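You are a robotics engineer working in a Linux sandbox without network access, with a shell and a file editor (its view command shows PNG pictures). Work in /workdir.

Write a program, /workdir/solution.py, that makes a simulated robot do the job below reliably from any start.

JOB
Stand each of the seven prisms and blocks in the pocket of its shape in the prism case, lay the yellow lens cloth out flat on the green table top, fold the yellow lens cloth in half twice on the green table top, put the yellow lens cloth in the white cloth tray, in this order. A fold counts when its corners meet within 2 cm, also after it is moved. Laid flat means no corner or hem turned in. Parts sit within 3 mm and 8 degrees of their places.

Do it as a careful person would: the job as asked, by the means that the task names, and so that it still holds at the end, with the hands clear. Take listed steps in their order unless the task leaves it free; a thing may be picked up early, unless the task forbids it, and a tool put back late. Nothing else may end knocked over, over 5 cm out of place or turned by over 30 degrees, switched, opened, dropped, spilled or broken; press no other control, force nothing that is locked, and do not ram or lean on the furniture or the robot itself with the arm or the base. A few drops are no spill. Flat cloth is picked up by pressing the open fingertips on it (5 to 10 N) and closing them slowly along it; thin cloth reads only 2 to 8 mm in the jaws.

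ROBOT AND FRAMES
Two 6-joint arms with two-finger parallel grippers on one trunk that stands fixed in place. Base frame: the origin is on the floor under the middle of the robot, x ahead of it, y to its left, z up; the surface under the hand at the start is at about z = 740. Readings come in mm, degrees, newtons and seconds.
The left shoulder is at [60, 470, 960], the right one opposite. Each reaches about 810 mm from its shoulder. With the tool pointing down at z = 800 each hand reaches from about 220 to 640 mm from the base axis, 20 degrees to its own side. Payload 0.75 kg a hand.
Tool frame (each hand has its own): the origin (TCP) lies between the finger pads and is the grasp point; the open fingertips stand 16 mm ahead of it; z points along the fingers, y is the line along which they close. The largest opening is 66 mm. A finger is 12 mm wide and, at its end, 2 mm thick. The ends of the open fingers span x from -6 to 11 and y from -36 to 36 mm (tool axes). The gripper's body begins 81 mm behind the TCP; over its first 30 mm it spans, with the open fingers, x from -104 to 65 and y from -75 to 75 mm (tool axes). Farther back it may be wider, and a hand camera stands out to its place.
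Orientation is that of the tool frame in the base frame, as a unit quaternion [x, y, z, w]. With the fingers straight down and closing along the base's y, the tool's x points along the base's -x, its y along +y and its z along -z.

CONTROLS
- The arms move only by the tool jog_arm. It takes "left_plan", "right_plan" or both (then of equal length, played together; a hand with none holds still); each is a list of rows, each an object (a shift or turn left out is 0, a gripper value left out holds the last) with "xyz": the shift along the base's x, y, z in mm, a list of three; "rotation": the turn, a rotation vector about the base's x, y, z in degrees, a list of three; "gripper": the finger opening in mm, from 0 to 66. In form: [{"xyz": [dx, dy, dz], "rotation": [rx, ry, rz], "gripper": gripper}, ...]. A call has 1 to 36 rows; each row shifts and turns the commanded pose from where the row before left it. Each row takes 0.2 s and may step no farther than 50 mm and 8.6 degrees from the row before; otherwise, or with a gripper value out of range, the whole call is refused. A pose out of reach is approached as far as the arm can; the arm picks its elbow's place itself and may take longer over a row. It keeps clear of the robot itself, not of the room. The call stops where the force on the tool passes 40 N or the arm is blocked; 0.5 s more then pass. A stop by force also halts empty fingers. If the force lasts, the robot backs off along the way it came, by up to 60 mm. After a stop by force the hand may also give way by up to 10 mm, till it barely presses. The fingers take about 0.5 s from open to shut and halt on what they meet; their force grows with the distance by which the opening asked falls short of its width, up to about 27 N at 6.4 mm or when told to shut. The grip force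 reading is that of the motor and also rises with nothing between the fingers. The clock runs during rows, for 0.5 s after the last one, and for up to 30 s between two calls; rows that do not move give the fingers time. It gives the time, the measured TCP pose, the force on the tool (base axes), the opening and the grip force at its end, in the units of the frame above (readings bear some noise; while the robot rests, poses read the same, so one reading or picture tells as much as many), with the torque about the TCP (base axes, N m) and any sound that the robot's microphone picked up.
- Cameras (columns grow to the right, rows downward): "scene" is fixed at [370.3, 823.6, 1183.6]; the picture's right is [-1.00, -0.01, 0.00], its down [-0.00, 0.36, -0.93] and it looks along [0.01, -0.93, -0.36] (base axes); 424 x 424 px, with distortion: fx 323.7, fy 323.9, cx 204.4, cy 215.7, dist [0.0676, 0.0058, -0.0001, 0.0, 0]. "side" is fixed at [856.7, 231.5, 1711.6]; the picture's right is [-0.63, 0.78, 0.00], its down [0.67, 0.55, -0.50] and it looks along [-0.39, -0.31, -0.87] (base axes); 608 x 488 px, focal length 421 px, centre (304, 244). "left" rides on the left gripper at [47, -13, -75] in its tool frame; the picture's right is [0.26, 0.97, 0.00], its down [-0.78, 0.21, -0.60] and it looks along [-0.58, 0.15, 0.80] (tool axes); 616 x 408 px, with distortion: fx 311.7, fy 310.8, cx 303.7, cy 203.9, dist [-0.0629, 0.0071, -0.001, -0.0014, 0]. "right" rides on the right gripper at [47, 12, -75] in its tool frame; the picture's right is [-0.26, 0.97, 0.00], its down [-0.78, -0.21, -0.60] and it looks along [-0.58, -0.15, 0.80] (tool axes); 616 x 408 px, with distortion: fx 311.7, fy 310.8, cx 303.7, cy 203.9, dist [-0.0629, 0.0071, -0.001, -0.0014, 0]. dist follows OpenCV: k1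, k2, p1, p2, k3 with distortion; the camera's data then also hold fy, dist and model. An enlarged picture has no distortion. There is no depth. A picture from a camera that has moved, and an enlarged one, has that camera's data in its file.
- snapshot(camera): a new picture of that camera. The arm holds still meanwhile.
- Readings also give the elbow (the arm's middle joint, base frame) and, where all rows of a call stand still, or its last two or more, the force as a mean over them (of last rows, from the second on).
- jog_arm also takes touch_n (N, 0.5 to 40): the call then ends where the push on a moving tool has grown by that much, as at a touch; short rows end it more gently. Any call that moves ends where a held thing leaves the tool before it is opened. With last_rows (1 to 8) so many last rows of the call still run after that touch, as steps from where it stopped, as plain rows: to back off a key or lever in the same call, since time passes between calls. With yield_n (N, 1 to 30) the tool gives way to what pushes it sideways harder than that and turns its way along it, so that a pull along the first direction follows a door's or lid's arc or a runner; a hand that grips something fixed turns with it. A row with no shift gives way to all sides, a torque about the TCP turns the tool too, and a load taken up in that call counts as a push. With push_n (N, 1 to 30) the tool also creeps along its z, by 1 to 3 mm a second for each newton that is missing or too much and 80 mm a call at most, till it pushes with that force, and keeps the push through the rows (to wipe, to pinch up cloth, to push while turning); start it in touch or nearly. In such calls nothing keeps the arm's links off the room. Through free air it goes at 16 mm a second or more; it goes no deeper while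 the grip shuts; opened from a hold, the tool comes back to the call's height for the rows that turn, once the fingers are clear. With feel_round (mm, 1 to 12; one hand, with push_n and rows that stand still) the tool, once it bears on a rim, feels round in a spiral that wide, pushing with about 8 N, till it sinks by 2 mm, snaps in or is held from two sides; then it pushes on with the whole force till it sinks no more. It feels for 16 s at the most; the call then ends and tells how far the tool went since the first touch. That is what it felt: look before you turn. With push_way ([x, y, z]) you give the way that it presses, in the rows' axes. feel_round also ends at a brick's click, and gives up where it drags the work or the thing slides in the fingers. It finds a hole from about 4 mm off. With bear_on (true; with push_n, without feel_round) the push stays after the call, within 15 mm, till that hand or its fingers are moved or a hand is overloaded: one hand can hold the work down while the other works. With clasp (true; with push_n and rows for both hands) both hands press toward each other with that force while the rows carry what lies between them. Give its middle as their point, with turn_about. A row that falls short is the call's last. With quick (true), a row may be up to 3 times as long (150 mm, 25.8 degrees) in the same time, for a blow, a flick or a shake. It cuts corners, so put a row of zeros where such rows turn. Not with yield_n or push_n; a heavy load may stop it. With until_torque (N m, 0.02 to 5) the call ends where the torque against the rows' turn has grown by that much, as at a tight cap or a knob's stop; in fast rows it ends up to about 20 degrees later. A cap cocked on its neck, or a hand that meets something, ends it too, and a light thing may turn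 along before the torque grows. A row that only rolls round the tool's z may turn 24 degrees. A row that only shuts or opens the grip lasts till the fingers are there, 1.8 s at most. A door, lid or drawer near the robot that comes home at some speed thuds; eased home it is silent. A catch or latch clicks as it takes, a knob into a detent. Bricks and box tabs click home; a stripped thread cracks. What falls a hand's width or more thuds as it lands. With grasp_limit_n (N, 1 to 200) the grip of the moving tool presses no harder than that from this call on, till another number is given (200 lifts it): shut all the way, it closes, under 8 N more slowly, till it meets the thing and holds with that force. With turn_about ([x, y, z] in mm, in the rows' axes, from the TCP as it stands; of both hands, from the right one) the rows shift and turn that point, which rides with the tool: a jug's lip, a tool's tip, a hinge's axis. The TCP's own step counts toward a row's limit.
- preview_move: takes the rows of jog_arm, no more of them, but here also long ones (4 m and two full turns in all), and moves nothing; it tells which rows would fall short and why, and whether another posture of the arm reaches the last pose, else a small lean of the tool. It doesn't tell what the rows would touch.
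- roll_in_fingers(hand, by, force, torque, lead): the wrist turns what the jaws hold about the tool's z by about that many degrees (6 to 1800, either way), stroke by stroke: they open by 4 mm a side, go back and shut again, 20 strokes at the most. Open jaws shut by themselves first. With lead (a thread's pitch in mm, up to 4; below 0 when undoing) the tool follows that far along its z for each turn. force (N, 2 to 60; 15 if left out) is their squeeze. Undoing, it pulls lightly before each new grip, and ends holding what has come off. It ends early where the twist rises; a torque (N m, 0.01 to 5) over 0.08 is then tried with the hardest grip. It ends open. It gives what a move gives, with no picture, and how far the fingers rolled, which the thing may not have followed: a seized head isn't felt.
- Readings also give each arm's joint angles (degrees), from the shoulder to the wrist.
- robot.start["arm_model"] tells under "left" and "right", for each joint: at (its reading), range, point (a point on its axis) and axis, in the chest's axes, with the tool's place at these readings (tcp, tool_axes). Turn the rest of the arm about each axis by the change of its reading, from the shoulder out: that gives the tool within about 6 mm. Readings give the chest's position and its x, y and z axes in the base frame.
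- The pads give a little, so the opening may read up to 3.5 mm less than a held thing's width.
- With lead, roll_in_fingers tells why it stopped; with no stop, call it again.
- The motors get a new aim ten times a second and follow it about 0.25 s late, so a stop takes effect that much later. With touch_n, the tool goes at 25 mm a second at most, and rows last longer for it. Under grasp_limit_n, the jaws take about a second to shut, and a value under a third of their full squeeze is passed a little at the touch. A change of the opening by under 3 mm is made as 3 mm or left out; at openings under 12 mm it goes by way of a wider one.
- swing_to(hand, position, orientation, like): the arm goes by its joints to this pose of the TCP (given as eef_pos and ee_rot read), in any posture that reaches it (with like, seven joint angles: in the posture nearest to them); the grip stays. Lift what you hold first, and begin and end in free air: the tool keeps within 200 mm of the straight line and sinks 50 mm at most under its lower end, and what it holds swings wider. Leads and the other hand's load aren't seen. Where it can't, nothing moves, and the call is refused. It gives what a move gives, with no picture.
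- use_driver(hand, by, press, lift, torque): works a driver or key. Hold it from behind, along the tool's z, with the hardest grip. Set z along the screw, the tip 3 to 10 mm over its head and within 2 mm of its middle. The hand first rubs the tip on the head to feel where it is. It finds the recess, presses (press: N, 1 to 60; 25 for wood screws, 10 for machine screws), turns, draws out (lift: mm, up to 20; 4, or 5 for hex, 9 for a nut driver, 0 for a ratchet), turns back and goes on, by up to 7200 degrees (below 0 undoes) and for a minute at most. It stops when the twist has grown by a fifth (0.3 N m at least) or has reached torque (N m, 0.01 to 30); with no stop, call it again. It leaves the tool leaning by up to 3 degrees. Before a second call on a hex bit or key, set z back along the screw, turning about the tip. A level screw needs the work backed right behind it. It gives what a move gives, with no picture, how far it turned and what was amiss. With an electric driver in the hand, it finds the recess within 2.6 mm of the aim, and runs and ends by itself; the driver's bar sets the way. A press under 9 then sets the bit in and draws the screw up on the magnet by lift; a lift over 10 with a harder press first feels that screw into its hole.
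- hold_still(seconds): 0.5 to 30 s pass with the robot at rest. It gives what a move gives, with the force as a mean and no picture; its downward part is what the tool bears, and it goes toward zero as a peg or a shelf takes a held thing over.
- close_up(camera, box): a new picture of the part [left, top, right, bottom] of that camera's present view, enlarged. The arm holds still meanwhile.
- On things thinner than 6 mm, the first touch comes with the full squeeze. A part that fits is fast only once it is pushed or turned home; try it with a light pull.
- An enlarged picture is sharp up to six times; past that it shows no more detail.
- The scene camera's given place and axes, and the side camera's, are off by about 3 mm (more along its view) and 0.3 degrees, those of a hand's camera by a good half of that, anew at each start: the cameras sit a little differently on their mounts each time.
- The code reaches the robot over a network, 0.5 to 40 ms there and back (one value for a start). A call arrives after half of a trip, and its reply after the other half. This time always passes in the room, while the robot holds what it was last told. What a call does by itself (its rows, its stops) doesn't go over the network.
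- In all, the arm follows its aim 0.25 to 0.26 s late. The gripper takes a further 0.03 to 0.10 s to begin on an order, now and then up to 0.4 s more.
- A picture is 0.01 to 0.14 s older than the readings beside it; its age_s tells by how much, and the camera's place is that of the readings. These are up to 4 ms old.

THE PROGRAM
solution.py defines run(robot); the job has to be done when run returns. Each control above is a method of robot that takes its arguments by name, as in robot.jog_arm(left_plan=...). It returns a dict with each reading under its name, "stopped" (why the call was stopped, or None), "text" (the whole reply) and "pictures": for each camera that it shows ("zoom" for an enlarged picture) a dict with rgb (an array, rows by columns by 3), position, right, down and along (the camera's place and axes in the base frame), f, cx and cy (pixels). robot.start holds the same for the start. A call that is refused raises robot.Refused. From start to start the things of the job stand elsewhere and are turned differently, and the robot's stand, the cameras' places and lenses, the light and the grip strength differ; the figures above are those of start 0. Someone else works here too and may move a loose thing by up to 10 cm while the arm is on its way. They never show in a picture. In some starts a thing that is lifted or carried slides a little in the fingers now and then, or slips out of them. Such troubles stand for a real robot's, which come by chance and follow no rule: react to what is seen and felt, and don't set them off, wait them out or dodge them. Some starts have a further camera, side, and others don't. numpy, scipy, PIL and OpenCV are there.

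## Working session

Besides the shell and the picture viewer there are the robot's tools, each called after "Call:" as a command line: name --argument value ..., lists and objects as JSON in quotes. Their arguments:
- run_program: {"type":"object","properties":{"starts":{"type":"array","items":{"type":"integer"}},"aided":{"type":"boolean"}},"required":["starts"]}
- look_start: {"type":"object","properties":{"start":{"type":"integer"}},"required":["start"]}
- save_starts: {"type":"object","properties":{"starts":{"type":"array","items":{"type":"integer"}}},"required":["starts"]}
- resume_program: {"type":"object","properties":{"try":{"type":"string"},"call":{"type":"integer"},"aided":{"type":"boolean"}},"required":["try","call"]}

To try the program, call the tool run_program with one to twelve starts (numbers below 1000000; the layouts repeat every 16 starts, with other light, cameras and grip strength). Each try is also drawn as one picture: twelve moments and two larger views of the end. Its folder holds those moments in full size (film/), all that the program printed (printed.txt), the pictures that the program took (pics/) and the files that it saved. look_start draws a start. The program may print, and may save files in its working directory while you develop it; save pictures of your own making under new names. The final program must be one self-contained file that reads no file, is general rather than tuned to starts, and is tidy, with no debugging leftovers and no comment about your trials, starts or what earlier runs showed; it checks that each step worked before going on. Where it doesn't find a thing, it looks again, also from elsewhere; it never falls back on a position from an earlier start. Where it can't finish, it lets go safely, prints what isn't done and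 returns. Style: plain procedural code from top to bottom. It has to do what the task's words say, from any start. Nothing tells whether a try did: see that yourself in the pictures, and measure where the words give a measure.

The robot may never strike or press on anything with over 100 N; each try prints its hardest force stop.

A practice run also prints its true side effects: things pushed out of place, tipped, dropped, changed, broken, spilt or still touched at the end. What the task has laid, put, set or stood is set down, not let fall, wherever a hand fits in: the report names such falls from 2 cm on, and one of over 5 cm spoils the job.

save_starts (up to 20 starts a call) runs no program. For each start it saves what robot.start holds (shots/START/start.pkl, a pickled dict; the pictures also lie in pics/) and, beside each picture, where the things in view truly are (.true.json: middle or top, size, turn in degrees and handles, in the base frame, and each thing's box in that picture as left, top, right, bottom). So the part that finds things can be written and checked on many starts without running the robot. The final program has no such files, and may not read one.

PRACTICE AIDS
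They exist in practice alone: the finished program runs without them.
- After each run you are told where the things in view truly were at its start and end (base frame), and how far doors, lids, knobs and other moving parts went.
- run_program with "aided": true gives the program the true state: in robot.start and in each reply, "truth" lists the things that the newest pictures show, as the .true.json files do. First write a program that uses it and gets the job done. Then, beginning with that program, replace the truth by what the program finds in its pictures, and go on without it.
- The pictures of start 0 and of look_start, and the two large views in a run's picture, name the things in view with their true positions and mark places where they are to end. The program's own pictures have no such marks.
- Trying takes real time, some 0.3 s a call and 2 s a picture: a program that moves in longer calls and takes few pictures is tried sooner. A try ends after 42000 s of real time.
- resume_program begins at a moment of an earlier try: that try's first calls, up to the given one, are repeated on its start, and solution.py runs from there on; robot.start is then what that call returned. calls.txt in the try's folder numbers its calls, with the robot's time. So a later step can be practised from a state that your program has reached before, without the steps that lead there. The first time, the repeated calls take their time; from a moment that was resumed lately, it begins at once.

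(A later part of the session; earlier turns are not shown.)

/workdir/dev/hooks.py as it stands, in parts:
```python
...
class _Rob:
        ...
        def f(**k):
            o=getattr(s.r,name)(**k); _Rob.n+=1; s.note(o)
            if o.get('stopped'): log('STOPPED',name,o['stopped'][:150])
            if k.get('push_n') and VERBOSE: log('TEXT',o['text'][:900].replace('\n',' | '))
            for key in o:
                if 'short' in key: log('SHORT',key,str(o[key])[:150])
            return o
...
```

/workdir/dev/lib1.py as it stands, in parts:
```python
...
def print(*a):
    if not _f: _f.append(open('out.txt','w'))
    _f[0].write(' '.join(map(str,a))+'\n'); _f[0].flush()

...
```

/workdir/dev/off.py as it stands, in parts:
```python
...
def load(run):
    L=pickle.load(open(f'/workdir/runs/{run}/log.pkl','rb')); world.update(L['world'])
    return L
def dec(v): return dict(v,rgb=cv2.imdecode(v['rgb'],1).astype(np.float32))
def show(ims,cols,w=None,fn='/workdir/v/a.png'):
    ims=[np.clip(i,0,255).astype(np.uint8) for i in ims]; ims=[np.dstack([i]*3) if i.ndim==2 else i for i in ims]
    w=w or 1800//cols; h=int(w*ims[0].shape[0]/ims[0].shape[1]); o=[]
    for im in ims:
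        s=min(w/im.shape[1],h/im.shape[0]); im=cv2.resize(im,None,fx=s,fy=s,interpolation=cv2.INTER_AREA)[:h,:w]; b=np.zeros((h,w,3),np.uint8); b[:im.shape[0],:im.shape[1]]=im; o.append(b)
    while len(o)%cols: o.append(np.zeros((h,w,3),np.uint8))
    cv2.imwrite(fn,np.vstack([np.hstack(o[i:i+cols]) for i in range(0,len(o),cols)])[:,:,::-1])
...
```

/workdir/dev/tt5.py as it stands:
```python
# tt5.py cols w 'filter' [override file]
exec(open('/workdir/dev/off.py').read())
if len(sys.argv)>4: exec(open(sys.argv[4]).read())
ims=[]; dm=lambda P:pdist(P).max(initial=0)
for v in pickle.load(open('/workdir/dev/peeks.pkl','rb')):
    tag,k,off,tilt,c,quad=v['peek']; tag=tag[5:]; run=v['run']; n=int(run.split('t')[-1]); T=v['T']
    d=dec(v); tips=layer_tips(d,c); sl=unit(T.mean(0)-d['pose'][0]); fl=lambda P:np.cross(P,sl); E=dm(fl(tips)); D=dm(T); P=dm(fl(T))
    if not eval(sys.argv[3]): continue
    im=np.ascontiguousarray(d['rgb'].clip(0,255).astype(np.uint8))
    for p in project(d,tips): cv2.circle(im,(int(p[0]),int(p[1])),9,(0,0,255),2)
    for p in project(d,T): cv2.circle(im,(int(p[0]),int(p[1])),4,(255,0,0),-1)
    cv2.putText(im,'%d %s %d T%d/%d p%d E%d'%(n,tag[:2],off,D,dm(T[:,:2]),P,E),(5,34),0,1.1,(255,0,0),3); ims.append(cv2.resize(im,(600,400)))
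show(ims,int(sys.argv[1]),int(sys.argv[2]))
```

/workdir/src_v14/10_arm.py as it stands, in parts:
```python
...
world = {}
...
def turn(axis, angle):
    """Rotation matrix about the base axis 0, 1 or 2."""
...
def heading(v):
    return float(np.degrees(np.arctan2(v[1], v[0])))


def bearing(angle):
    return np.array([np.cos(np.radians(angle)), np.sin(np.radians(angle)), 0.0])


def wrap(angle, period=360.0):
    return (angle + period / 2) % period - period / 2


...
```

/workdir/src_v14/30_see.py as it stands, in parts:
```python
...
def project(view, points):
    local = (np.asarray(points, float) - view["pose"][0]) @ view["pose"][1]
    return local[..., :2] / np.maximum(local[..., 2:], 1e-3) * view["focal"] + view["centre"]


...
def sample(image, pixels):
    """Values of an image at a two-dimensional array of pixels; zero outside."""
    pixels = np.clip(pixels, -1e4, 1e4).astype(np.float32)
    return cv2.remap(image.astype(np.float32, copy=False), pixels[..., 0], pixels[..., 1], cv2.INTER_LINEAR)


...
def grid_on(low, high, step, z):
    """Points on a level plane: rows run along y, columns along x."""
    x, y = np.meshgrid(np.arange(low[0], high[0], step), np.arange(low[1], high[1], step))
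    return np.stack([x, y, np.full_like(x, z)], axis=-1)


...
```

View /workdir/v/a.png

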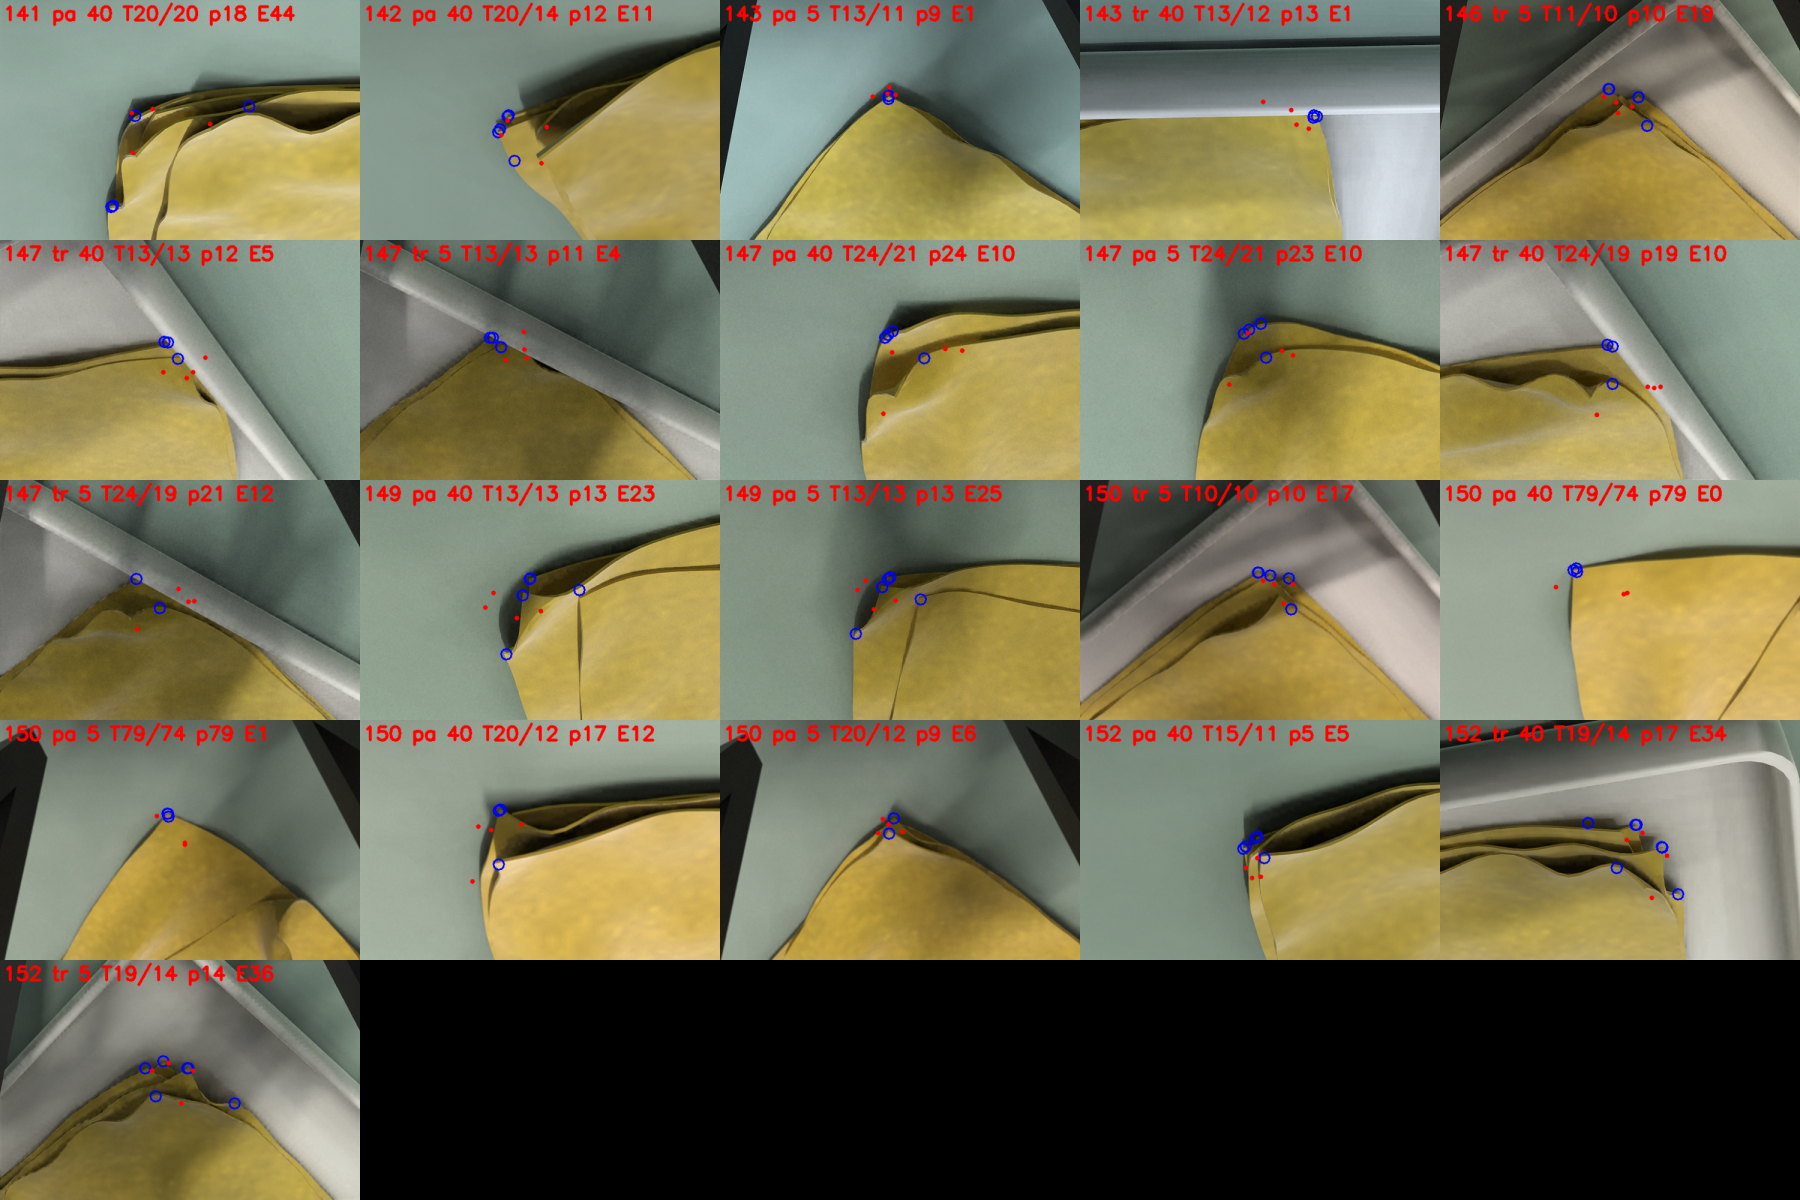

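```bash
cd /workdir && python3 dev/tt5.py 6 300 "tilt>10 and tag!='strip' and D>20.4 and E<19.6 and run[:3]!='118'"
```

```text
(no output)
```

View /workdir/v/a.png

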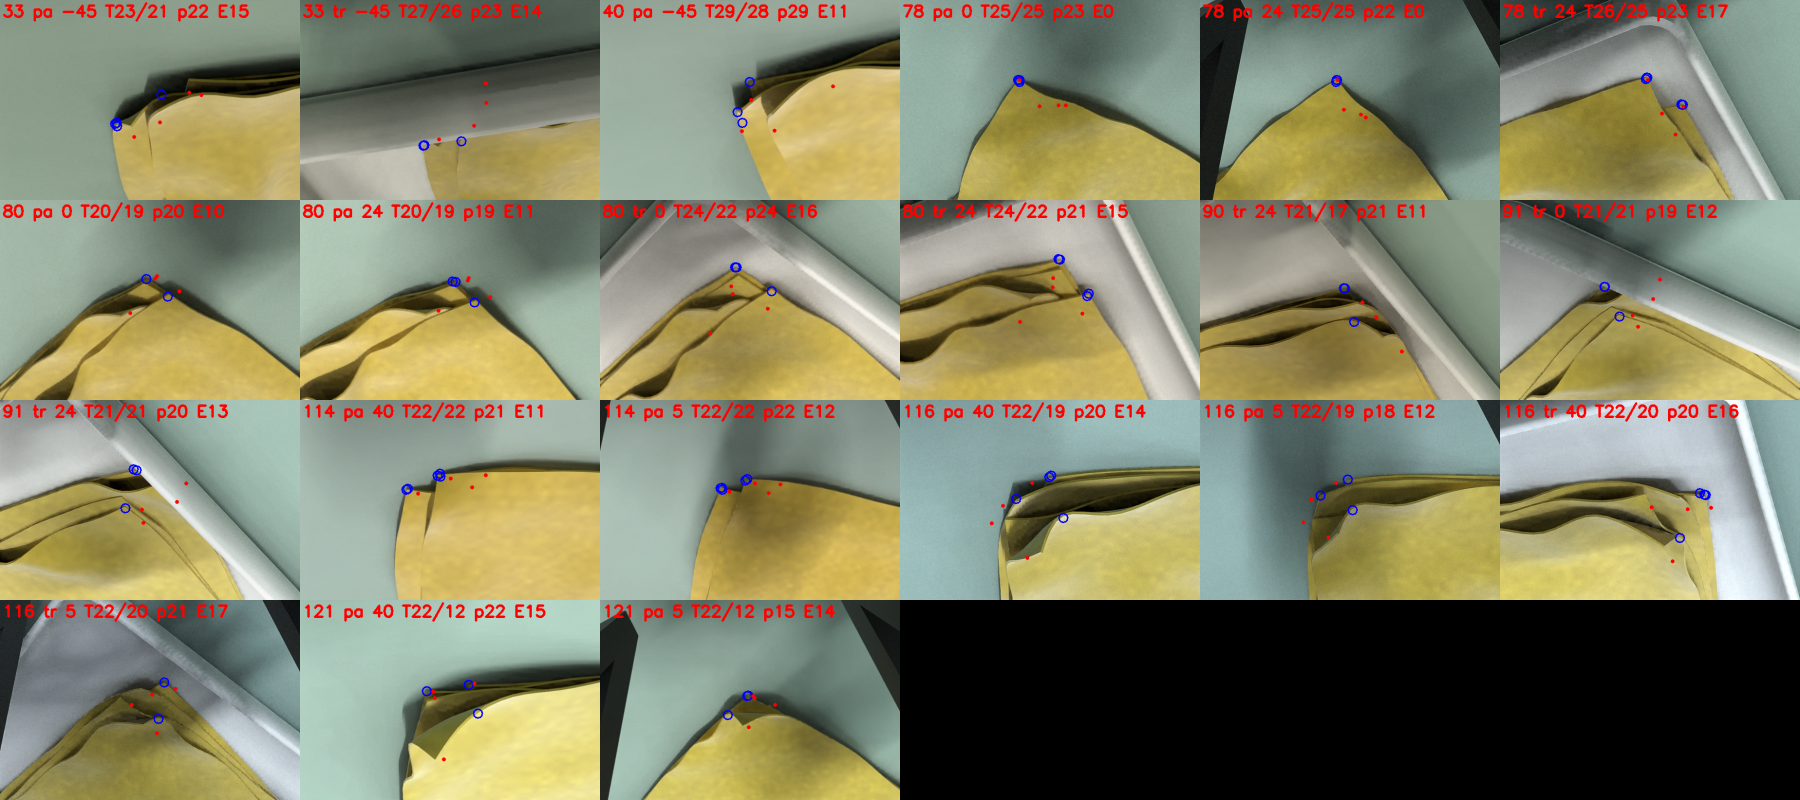

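```bash
cd /workdir && cat > dev/q1.py <<'E'
exec(open('/workdir/dev/off.py').read())
import re
ims=[]
for r in sorted(glob.glob('/workdir/runs/%s_*'%sys.argv[1])):
    run=r.split('/')[-1]; L=load(run); txt=open(r+'/out.txt').read()
    for m in re.finditer(r'\[(\d+) \d+s\] +in tray (\S+)',txt):
        b=[v for v in L['views'] if v['n']<=int(m[1])][-1]
        tb=b['truth']['white cloth tray']; t=b['truth']['yellow lens cloth']; yaw=wrap(tb['yaw'],90.); f=lambda p:(np.array(p)[...,:2]-tb['centre'][:2])@turn(2,yaw)[:2,:2]
        C=f(t['corners']); C=[C[(C@bearing(a)[:2]).argmax()] for a in (45,135,225,315)]; C=np.array(C)
        print(run[-3:],'%5.1f'%float(m[2]),'tray',np.array(tb['centre'])[:2],'yaw %3.0f'%yaw,'mid',C.mean(0).round(),'rot %3.0f'%heading(C[0]+C[3]-C[1]-C[2]),'FL',C[0].round(),'open',f(t['own_corners']).mean(0).round(),'FR',C[3].round())
E
python3 dev/q1.py 118; python3 dev/q1.py 117
```

```text
141   7.0 tray [ 379. -421.] yaw   6 mid [-12. -17.] rot  11 FL [50. 66.] open [-88.  42.] FR [ 52. -77.]
141  26.1 tray [ 380. -421.] yaw   6 mid [-3. -3.] rot  -2 FL [71. 66.] open [-61.  68.] FR [ 61. -78.]
142  22.6 tray [ 347. -536.] yaw -12 mid [ 2. -7.] rot  -1 FL [82. 61.] open [-61.  66.] FR [ 65. -78.]
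143  10.6 tray [ 391. -608.] yaw  -6 mid [-10. -12.] rot  11 FL [54. 70.] open [-91.  47.] FR [ 60. -67.]
144  23.2 tray [ 386. -612.] yaw   5 mid [-2. -7.] rot  -2 FL [84. 58.] open [-60.  68.] FR [ 60. -79.]
144   9.1 tray [ 386. -612.] yaw   5 mid [-17. -17.] rot  11 FL [48. 67.] open [-88.  48.] FR [ 50. -76.]
144  -1.0 tray [ 386. -613.] yaw   5 mid [-14. -18.] rot  16 FL [36. 71.] open [-99.  27.] FR [ 68. -67.]
146  19.5 tray [ 385. -575.] yaw  11 mid [-9. -5.] rot   6 FL [60. 74.] open [-83.  57.] FR [ 58. -68.]
146  23.9 tray [ 385. -575.] yaw  11 mid [-9. -6.] rot   2 FL [64. 69.] open [-76.  62.] FR [ 59. -75.]
146  17.6 tray [ 385. -575.] yaw  11 mid [-15. -10.] rot   6 FL [58. 67.] open [-81.  56.] FR [ 45. -75.]
147  -2.8 tray [ 363. -424.] yaw -14 mid [13. 16.] rot -17 FL [102.  62.] open [-30.  93.] FR [ 55. -70.]
147  -2.4 tray [ 363. -424.] yaw -14 mid [14. 17.] rot -16 FL [102.  68.] open [-26.  94.] FR [ 57. -70.]
148  13.2 tray [ 388. -535.] yaw   6 mid [ 9. -1.] rot -11 FL [96. 54.] open [-39.  75.] FR [ 62. -84.]
148  23.0 tray [ 388. -535.] yaw   6 mid [-11. -11.] rot   2 FL [66. 60.] open [-78.  56.] FR [ 51. -78.]
148  25.0 tray [ 388. -535.] yaw   6 mid [ 3. -2.] rot  -0 FL [82. 68.] open [-62.  73.] FR [ 62. -72.]
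149   5.2 tray [ 382. -435.] yaw  -9 mid [ -7. -21.] rot   6 FL [59. 57.] open [-80.  41.] FR [ 70. -84.]
149  22.4 tray [ 382. -435.] yaw  -9 mid [-2. -6.] rot  -1 FL [76. 58.] open [-61.  63.] FR [ 61. -71.]
150  22.6 tray [ 402. -426.] yaw  14 mid [ -4. -11.] rot   2 FL [72. 61.] open [-71.  60.] FR [ 61. -79.]
150  23.1 tray [ 402. -426.] yaw  14 mid [ 1. -7.] rot   1 FL [75. 67.] open [-64.  62.] FR [ 63. -79.]
150  20.6 tray [ 402. -426.] yaw  14 mid [ -8. -12.] rot  -1 FL [72. 55.] open [-73.  59.] FR [ 55. -82.]
151  16.4 tray [ 359. -502.] yaw -10 mid [ -1. -14.] rot   6 FL [76. 61.] open [-69.  56.] FR [ 63. -74.]
151  22.7 tray [ 359. -502.] yaw -10 mid [ 1. -8.] rot  -4 FL [81. 57.] open [-62.  67.] FR [ 65. -85.]
152   5.5 tray [ 373. -431.] yaw -14 mid [ -2. -15.] rot   9 FL [65. 66.] open [-78.  46.] FR [ 62. -74.]
152  18.6 tray [ 373. -431.] yaw -14 mid [  2. -13.] rot  -3 FL [81. 53.] open [-60.  61.] FR [ 56. -85.]
129   6.5 tray [ 362. -431.] yaw -18 mid [ -9. -15.] rot  12 FL [53. 69.] open [-88.  44.] FR [ 70. -69.]
129  25.1 tray [ 362. -431.] yaw -18 mid [-2. -8.] rot   1 FL [75. 62.] open [-61.  66.] FR [ 56. -78.]
132  11.0 tray [ 390. -534.] yaw   6 mid [ 9. -4.] rot  -9 FL [89. 56.] open [-46.  76.] FR [ 61. -85.]
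133  -1.0 tray [ 383. -435.] yaw  -9 mid [10.  5.] rot -14 FL [101.  54.] open [-33.  83.] FR [ 55. -77.]
134   9.5 tray [ 407. -423.] yaw  16 mid [12.  4.] rot  -8 FL [93. 65.] open [-44.  82.] FR [ 67. -75.]
134  15.0 tray [ 407. -423.] yaw  16 mid [ 10. -11.] rot   1 FL [87. 61.] open [-55.  58.] FR [ 71. -81.]
136  18.6 tray [ 377. -424.] yaw -14 mid [  4. -13.] rot   2 FL [80. 59.] open [-64.  57.] FR [ 68. -81.]
137 -12.8 tray [ 432. -440.] yaw  24 mid [18.  2.] rot -15 FL [102.  51.] open [-18.  89.] FR [ 61. -80.]
138  27.4 tray [ 392. -512.] yaw   7 mid [-2. -2.] rot   4 FL [66. 75.] open [-71.  63.] FR [ 63. -69.]
139   3.5 tray [ 410. -469.] yaw  14 mid [15. -2.] rot -11 FL [100.  53.] open [-36.  78.] FR [ 63. -83.]
139   7.9 tray [ 410. -469.] yaw  14 mid [ 17. -18.] rot  -1 FL [95. 47.] open [-45.  56.] FR [ 76. -85.]
```

```bash
cd /workdir && cat > dev/q2.py <<'E'
exec(open('/workdir/dev/off.py').read())
import re
for r in sorted(sum((glob.glob('/workdir/runs/%s_*'%p) for p in sys.argv[1:]),[])):
    run=r.split('/')[-1]; L=load(run); txt=open(r+'/out.txt').read()
    for m in re.finditer(r'\[(\d+) \d+s\] +in tray (\S+)',txt):
        b=[v for v in L['views'] if v['n']<=int(m[1])][-1]
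        st=re.findall(r'stow (\(-?\d.*\)) \[(.*)\]',txt[:m.start()])[-1]; pin=re.findall(r'PINCH r.*open (\S+)',txt[:m.start()])[-1]
        tb=b['truth']['white cloth tray']; t=b['truth']['yellow lens cloth']; yaw=wrap(tb['yaw'],90.); f=lambda p:(np.array(p)[...,:2]-tb['centre'][:2])@turn(2,yaw)[:2,:2]
        C=f(t['corners']); C=[C[(C@bearing(a)[:2]).argmax()] for a in (45,135,225,315)]; C=np.array(C); O=f(t['own_corners']).mean(0)
        print(run[-3:],'%5.1f'%float(m[2]),'yaw %3.0f'%yaw,'rot %3.0f'%(heading(O-C[3])-135),'open',O.round(),'stance',st[0],'turn',st[1].split()[-1],'pinch',pin)
E
python3 dev/q2.py 115 117 118 | sort -k6 -n
```

```text
137 -12.8 yaw  24 rot -20 open [-18.  89.] stance (-112, -15, 27) turn 193. pinch 2.90
147  -2.4 yaw -14 rot -18 open [-26.  94.] stance (-108, -15, 28) turn 170. pinch 4.50
147  -2.8 yaw -14 rot -17 open [-30.  93.] stance (-105, -15, 29) turn 167. pinch 3.20
121  -5.4 yaw  23 rot -16 open [-25.  83.] stance (-100, -15, 29) turn 196. pinch 3.10
133  -1.0 yaw  -9 rot -16 open [-33.  83.] stance (-99, -15, 28) turn 165. pinch 2.60
114   2.0 yaw  10 rot -14 open [-41.  84.] stance (-101, 0, 27) turn 187. pinch 2.50
121  -3.2 yaw  23 rot -14 open [-34.  81.] stance (-114, 0, 27) turn 195. pinch 2.20
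139   3.5 yaw  14 rot -14 open [-36.  78.] stance (-109, 0, 24) turn 182. pinch 2.40
148  13.2 yaw   6 rot -13 open [-39.  75.] stance (-105, -15, 27) turn 186. pinch 6.90
121  -0.8 yaw  23 rot -12 open [-37.  76.] stance (-114, 0, 26) turn 194. pinch 3.40
132  11.0 yaw   6 rot -11 open [-46.  76.] stance (-100, -15, 29) turn 181. pinch 3.50
122  11.9 yaw   7 rot -10 open [-49.  73.] stance (-108, -15, 27) turn 173. pinch 2.30
134   9.5 yaw  16 rot -10 open [-44.  82.] stance (-104, -15, 30) turn 192. pinch 2.70
114  15.8 yaw  10 rot  -8 open [-53.  72.] stance (-103, 0, 27) turn 189. pinch 3.20
116  11.0 yaw   6 rot  -8 open [-48.  75.] stance (-100, -15, 29) turn 181. pinch 8.40
129  25.1 yaw -18 rot  -6 open [-61.  66.] stance (-104, 0, 27) turn 163. pinch 2.40
144  23.2 yaw   5 rot  -6 open [-60.  68.] stance (-108, 0, 25) turn 175. pinch 2.30
152  18.6 yaw -14 rot  -6 open [-60.  61.] stance (-112, 0, 25) turn 144. pinch 3.80
141  26.1 yaw   6 rot  -5 open [-61.  68.] stance (-110, 0, 24) turn 175. pinch 2.90
151  22.7 yaw -10 rot  -5 open [-62.  67.] stance (-101, 0, 28) turn 168. pinch 8.20
139   7.9 yaw  14 rot  -4 open [-45.  56.] stance (-110, 0, 25) turn 183. pinch 2.50
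142  22.6 yaw -12 rot  -4 open [-61.  66.] stance (-103, -15, 27) turn 151. pinch 2.50
148  25.0 yaw   6 rot  -4 open [-62.  73.] stance (-101, 0, 27) turn 182. pinch 9.90
134  15.0 yaw  16 rot  -3 open [-55.  58.] stance (-101, 0, 28) turn 192. pinch 2.70
149  22.4 yaw  -9 rot  -3 open [-61.  63.] stance (-109, 0, 24) turn 161. pinch 6.60
150  20.6 yaw  14 rot  -3 open [-73.  59.] stance (-111, 0, 26) turn 183. pinch 2.60
150  23.1 yaw  14 rot  -3 open [-64.  62.] stance (-103, -15, 30) turn 190. pinch 2.30
136  18.6 yaw -14 rot  -1 open [-64.  57.] stance (-112, 0, 26) turn 160. pinch 2.80
146  17.6 yaw  11 rot  -1 open [-81.  56.] stance (-110, 0, 24) turn 180. pinch 2.20
148  23.0 yaw   6 rot  -1 open [-78.  56.] stance (-113, 0, 26) turn 179. pinch 2.60
150  22.6 yaw  14 rot  -1 open [-71.  60.] stance (-109, 0, 25) turn 181. pinch 2.60
138  27.4 yaw   7 rot   0 open [-71.  63.] stance (-100, -15, 29) turn 181. pinch 2.30
146  23.9 yaw  11 rot  -0 open [-76.  62.] stance (-111, 0, 25) turn 182. pinch 2.00
151  16.4 yaw -10 rot   0 open [-69.  56.] stance (-112, 0, 26) turn 164. pinch 2.60
117  21.2 yaw  -9 rot   1 open [-66.  59.] stance (-108, -15, 27) turn 174. pinch 2.00
119   9.0 yaw  -9 rot   3 open [-81.  48.] stance (-100, 0, 28) turn 168. pinch 2.30
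144   9.1 yaw   5 rot   3 open [-88.  48.] stance (-111, 0, 26) turn 178. pinch 2.70
146  19.5 yaw  11 rot   3 open [-83.  57.] stance (-109, -15, 27) turn 195. pinch 2.20
122  13.0 yaw   7 rot   4 open [-71.  46.] stance (-110, 0, 26) turn 175. pinch 2.70
152   5.5 yaw -14 rot   4 open [-78.  46.] stance (-111, 0, 24) turn 158. pinch 2.70
141   7.0 yaw   6 rot   5 open [-88.  42.] stance (-112, 0, 26) turn 177. pinch 5.70
149   5.2 yaw  -9 rot   5 open [-80.  41.] stance (-102, 0, 25) turn 154. pinch 2.70
143  10.6 yaw  -6 rot   8 open [-91.  47.] stance (-113, 0, 26) turn 169. pinch 2.90
129   6.5 yaw -18 rot   9 open [-88.  44.] stance (-100, 0, 28) turn 159. pinch 9.90
115  11.5 yaw -14 rot  11 open [-86.  43.] stance (-102, 0, 27) turn 165. pinch 2.60
144  -1.0 yaw   5 rot  16 open [-99.  27.] stance (-112, 15, 22) turn 164. pinch 2.30
```

```bash
cd /workdir && cat > dev/q3.py <<'E'
# q3.py runs : before/after pictures of swivels that lost area
exec(open('/workdir/dev/off.py').read())
import re
ims=[]; tot=0
for r in sorted(sum((glob.glob('/workdir/runs/%s_*'%p) for p in sys.argv[2:]),[])):
    run=r.split('/')[-1]; L=None; txt=open(r+'/out.txt').read().split('\n'); prev=None; sw=False
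    for l in txt:
        m=re.match(r'\[(\d+) \d+s\] +(.*)',l)
        if not m: continue
        if m[2].startswith('swivel'): sw=True
        if m[2].startswith('SEE'):
            a=float(m[2].split()[2]); n=int(m[1])
            tot+=sw
            if sw and prev[0]>0.87 and prev[0]-a>float(sys.argv[1]):
                L=L or load(run)
                for k in (n,):
                    v=[v for v in L['views'] if v['n']<=k][-1]; c=world['place'][0]
                    g=grid_on(c[:2]-280,c[:2]+280,1.6,741.5).transpose(1,0,2)[::-1,::-1]; im=sample(dec(v)['rgb'],project(v,g)).astype(np.uint8).copy()
                    v0=[v for v in L['views'] if v['n']<=prev[1]][-1]; T0,T1=[np.array(x['truth']['yellow lens cloth']['own_corners']) for x in (v0,v)]
                    cv2.putText(im,'%s %d %d>%d rot %d'%(run[-3:],k,100*prev[0],100*a,wrap(heading(T1[0]-T1[2])-heading(T0[0]-T0[2]))),(3,15),0,0.55,(255,0,0),2); ims.append(im)
            prev=(a,n); sw=False
print(tot,len(ims)); show(ims,6,300)
E
python3 dev/q3.py 0.035 117 118
```

```text
138 17
```

View /workdir/v/a.png

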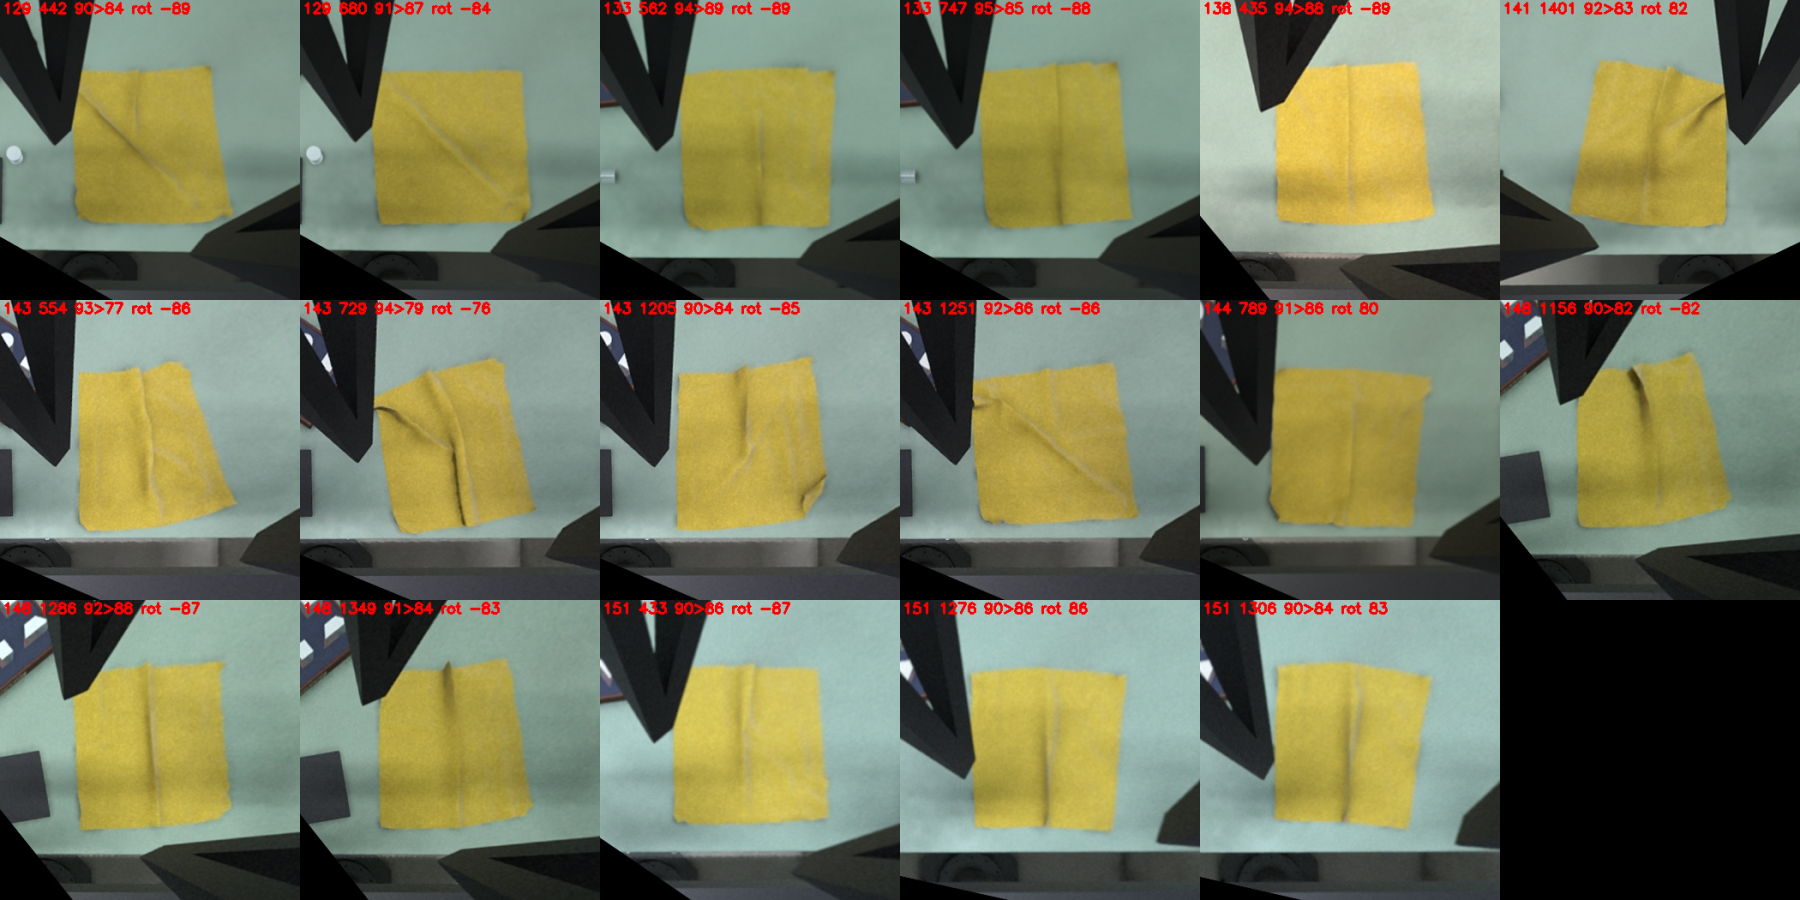

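```bash
cd /workdir && python3 dev/tt5.py 5 360 "run[:3]=='118' and tag=='strip' and off==5 and (E>17 or D>17)"; for s in 142 143 146 147 151 153; do grep -E "PINCH l 1|REL|SPREAD strip 5|aim left" runs/118_start$s/out.txt | cut -c1-170 | grep -B8 -E "SPREAD strip 5 tips [0-9]+ est \[(1[89]|[2-9][0-9])" | grep -vE "before skim" | sed -E 's/^\[[0-9]+ //' ; echo; done | cut -c1-150 | head -90
```

```text
781s] PINCH l 1 9 off 0 lean 15 ang 90 r 498 k0 d4 z3 open 1.40 touch [26. -3.] pin [30. -6.]
786s]   aim left [ 6. -0.] True
808s]   REL let go  |l 0:+22 -10 z22 3:+5 +3 z12 |r 1:+29 +5 z29 2:-2 +7 z6
859s]   REL smoothed  |r 1:+42 +21 z17 2:+4 +5 z2
863s]   REL before sweep  |r 0:+35 -24 z6 3:+8 +10 z12
875s]   REL before tread  |r 0:+35 -28 z4 3:+7 +7 z12
898s]   REL smoothed  |r 0:+35 -31 z4 3:+4 +5 z11
911s] SPREAD strip 5 tips 5 est [31.] true 48/47

1840s] PINCH l 1 9 off -15 lean 15 ang 90 r 556 k1 d8 z11 open 1.70 touch [26. -7.] pin [ 30. -10.]
1845s]   aim left [11.  1.] True
1856s]   REL let go  |l 0:-9 +29 z0 1:-1 -1 z6 |r 2:+13 +8 z14 3:+2 +9 z4
1922s]   REL smoothed  |r 2:+11 +1 z10 3:+10 -7 z4
1925s]   REL before sweep  |r 0:-2 +8 z0 1:+14 -18 z4
1938s]   REL before tread  |r 0:-3 +6 z0 1:+14 -20 z2
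1960s]   REL smoothed  |r 0:-5 +1 z0 1:+13 -24 z1
1973s] SPREAD strip 5 tips 5 est [27.] true 30/30

1450s] PINCH l 1 9 off 0 lean 30 ang 90 r 521 k3 d7 z0 open 1.50 touch [27. -5.] pin [29. -9.]
1455s]   aim left [17. -5.] True
1465s]   REL let go  |l 2:-9 +9 z2 3:+15 -2 z8 |r 0:+12 +1 z12 1:+8 +9 z4
1517s]   REL smoothed  |r 0:+13 -11 z18 1:+9 +10 z5
1521s]   REL before sweep  |r 2:+2 +5 z2 3:+24 -3 z7
1534s]   REL before tread  |r 2:+3 +6 z2 3:+17 -3 z10
1556s]   REL smoothed  |r 2:+1 +3 z1 3:+7 -9 z9
1569s] SPREAD strip 5 tips 5 est [20.] true 16/14
--
2292s] PINCH l 1 9 off 0 lean 15 ang 90 r 522 k1 d4 z3 open 2.00 touch [29. -3.] pin [32. -6.]
2309s]   aim left [15.  3.] True
2320s]   REL let go  |l 0:-1 +1 z0 1:+19 -2 z15 |r 2:+23 -1 z22 3:+8 -1 z1
2387s]   REL smoothed  |r 2:+10 +1 z21 3:+6 +2 z0
2391s]   REL before sweep  |r 0:+2 +2 z0 1:+24 +1 z14
2403s]   REL before tread  |r 0:+4 +6 z0 1:+13 +4 z6
2426s]   REL smoothed  |r 0:-4 -3 z0 1:-3 -5 z10
2439s] SPREAD strip 5 tips 5 est [26.] true 10/3

1856s] PINCH l 1 9 off 0 lean 15 ang 90 r 401 k3 d4 z0 open 1.80 touch [27. -3.] pin [30. -3.]
1861s]   aim left [ 7. -4.] True
1872s]   REL let go  |l 2:-6 +9 z0 3:+12 +0 z10 |r 0:+5 -9 z8 1:+3 -6 z14
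1915s]   REL smoothed  |r 0:+15 -6 z6 1:+10 -6 z10
1919s]   REL before sweep  |r 2:+1 +3 z0 3:+19 -6 z10
1932s]   REL before tread  |r 2:+0 +1 z0 3:+11 -9 z12
1956s]   REL smoothed  |r 2:-15 +0 z0 3:-13 -7 z12
1968s] SPREAD strip 5 tips 6 est [21.] true 14/8

1646s] PINCH l 1 9 off 0 lean 15 ang 90 r 469 k3 d6 z0 open 1.90 touch [25. -4.] pin [27. -5.]
1650s]   aim left [-3. -5.] True
1666s]   REL let go  |l 2:-10 -4 z6 3:+25 +3 z10 |r 0:+13 +4 z8 1:+7 +0 z8
1706s]   REL smoothed  |r 0:+10 +8 z7 1:+5 -2 z8
1710s]   REL before sweep  |r 2:+2 +7 z6 3:+38 +16 z10
1723s]   REL before tread  |r 2:+5 +3 z4 3:+24 +13 z20
1746s]   REL smoothed  |r 2:-4 -1 z0 3:+7 +8 z15
1758s] SPREAD strip 5 tips 4 est [18.] true 21/14
--
2061s] PINCH l 1 9 off 0 lean 15 ang 90 r 463 k3 d5 z4 open 1.90 touch [26. -4.] pin [31. -5.]
2066s]   aim left [-1.  3.] True
2076s]   REL let go  |l 2:+2 +3 z6 3:+11 -6 z12 |r 0:+16 -8 z17 1:+7 +5 z9
2117s]   REL smoothed  |r 0:+10 -1 z8 1:+9 +6 z8
2121s]   REL before sweep  |r 2:+10 +9 z7 3:+22 +4 z12
2133s]   REL before tread  |r 2:+9 +8 z5 3:+13 +1 z7
2156s]   REL smoothed  |r 2:+0 +6 z5 3:+0 -3 z10
2167s] SPREAD strip 5 tips 6 est [27.] true 10/9

2218s] PINCH l 1 9 off -14 lean 15 ang 90 r 398 k3 d2 z0 open 2.00 touch [25. -7.] pin [25. -9.]
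2223s]   aim left [-1. -3.] True
2234s]   REL let go  |l 2:-9 +8 z0 3:+12 +4 z12 |r 0:-3 -14 z10 1:+4 -1 z6
2275s]   REL smoothed  |r 0:+1 -7 z2 1:+12 +12 z1
2279s]   REL before sweep  |r 2:+1 +2 z0 3:+22 +0 z12
2292s]   REL before tread  |r 2:+3 +6 z0 3:+10 +1 z6
2314s]   REL smoothed  |r 2:-2 +4 z0 3:-3 -2 z8
2327s] SPREAD strip 5 tips 5 est [29.] true 10/6
```

View /workdir/v/a.png

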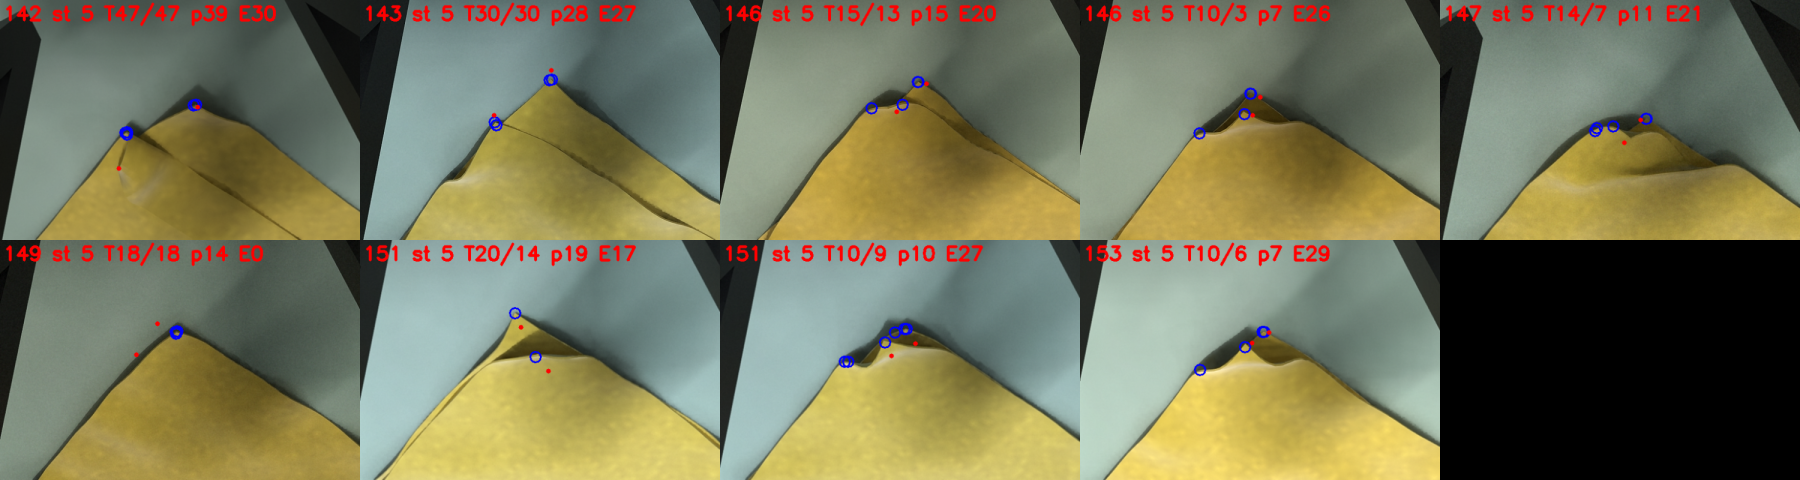

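```bash
cd /workdir && cat > dev/q4.py <<'E'
import sys,re,glob
for r in sorted(sum((glob.glob('/workdir/runs/%s_*'%p) for p in sys.argv[1:]),[])):
    line=''; n=0
    for l in open(r+'/out.txt'):
        m=re.match(r'\[(\d+) (\d+)s\] +(.*)',l)
        if not m: continue
        t=m[3]
        if t.startswith('STATE'): st=[tuple(map(int,x)) for x in re.findall(r'd *(\d+) z *(-?\d+) s *(-?\d+) b *(-?\d+)',t)]; sides=list(map(int,re.search(r'\[(\d+) +(\d+) +(\d+) +(\d+)\]',t).groups()))
        elif t.startswith('FLATTEN'):
            if t.endswith('[]'):
                line+=' {'+','.join('%d:%d/%d%s'%(k,s,b,'^' if z>3 else '_') for k,(d,z,s,b) in enumerate(st) if max(b+s/2+.7,s+.5)>15)+''.join(' %s%d'%('LNRF'[k],s) for k,s in enumerate(sides) if s<=277)+'}'; n+=1
        elif t.startswith(('scrape','swivel')) and line: line+=' '+t[:2].upper()
        elif t.startswith('flatten'):
            if n>1: print(r[-3:],line,t.split()[3])
            line='';n=0
E
python3 dev/q4.py 118 | cut -c1-330
```

```text
141  {3:9/22^} SW {0:6/12_ N274} SW {1:14/10^} SC {} SW {} True
141  {1:10/15_} SC {1:18/35_} SW {2:15/31_} SC {1:7/12^} SW {} SW { F266} SW {} SW False
142  {0:12/25_,1:6/12^,2:17/25^} SC {0:12/25_,2:8/12^} SW {3:12/28_} SW {0:7/12^,2:12/25_} SC {0:6/16^,2:8/15_} SW {1:7/12_,3:7/23^} SC {1:7/13_,3:8/23^} False
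142  {3:5/14^} SW {2:8/19^ N269} SC {0:5/13_} True
143  {3:5/17_} SW {0:13/29_,2:8/18_} SC {0:14/29_,2:9/20_} SW False
143  {1:11/17_,3:12/34_} SC {1:11/18_,3:9/30^} SW {0:9/17_,2:12/25^} SC {0:8/16_,2:17/33_} SW False
143  {1:11/17^ L255 R258} SC {1:8/11^ L256 R259} SW False
143  {0:6/15_,1:10/19^ L276} SC {0:5/16_,1:9/12^} True
143  {3:23/51_ R277} SW {2:33/51_ N276 F253} SC {2:8/16^} SW {1:9/12^ L269 F269} SC {1:10/15^} False
143  {0:5/16_ R270} SC {0:7/14_} True
144  { F274} SW { F264} SW { L273 F273} SC {} SW {} True
144  {0:9/13^} SW {1:11/19^ N263} SC {} SW { F277} True
144  { F263} SW {0:7/11_} True
144  {3:3/14^} SW {0:9/21_,2:8/12^ F276} SC {0:8/23_ F273} SW {3:10/25_} SW {0:10/23_ F273} SW {3:10/26_} SW {0:9/21_ F277} True
146  {0:7/11^ F276} SW {3:10/19^ N276} SW {2:7/12^ N277 F274} SC {} SW {} True
146  {1:7/11^} SC {} True
146  {1:8/12^,3:22/11_} SC {3:17/3_} SW {2:18/2_ F273} SC {} True
147  {0:8/15^} SW {1:12/10^} SC {1:11/10^} SW {} SW {2:5/12^,3:7/14^} True
147  {1:13/13_} SC {} True
148  {1:10/20_,3:18/7_} SC {1:12/22_,3:13/20_} SW {0:10/21_,2:14/13_} SC {0:9/18_} SW {3:8/14_ F274} SW False
148  {1:10/18_,3:14/26_} SC {1:11/18_,3:14/25_} SW {0:10/22_,2:17/26_ F269} SC {0:8/17_,2:10/10_} SW {3:7/18_ F276} SW False
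149  {0:10/18^ F277} SW {1:8/12^} SC {1:18/31_} SW {2:15/23^} SC {2:12/12_} False
149  { F276} SW {2:14/18^} SC {} True
150  { F275} SW { F275} SW {1:6/12^ N271 R271} SC {} SW { R275 F275} SC {} True
150  {0:8/14_} SW {} SW {0:8/13_} True
150  {0:6/12^} SW {2:9/11_} SC {2:11/10_} SW {0:5/12^,1:11/10_,3:7/11_} SC {0:6/12^,3:8/12_} SW {2:9/11_,3:6/14^} SC {0:8/13_} True
151  { L276 F269} SC { L276} SW { F274} SW { F255} SW {} SW { N276} SW {} True
151  {1:17/32_} SC {} True
151  { F272} SW { N272 F271} SW {} SW { N258} SW {} SW False
152  {3:16/34^} SW {2:23/43^} SC {2:9/11^} SW {} SW {2:9/12^} SW {} SW {} SW {1:9/11^} SC {1:23/7_} False
152  {0:26/52^} SW {1:30/61^} SC {} SW {} True
152  {2:18/28^} SC {2:17/21^} SW {1:13/21^} SC {1:10/10_} False
153  { F260} SW {0:9/10_} True
153  {0:8/15_,2:10/14^} SC {0:10/18_} SW {} SC {} SW {0:14/19_ N271} SW {3:12/20_} True
153  {0:6/14^,2:19/34^} SC {0:7/14^} SW {1:7/12^ F275} SC {1:17/35_} SW {2:16/33_} SC {2:18/33_} False
```

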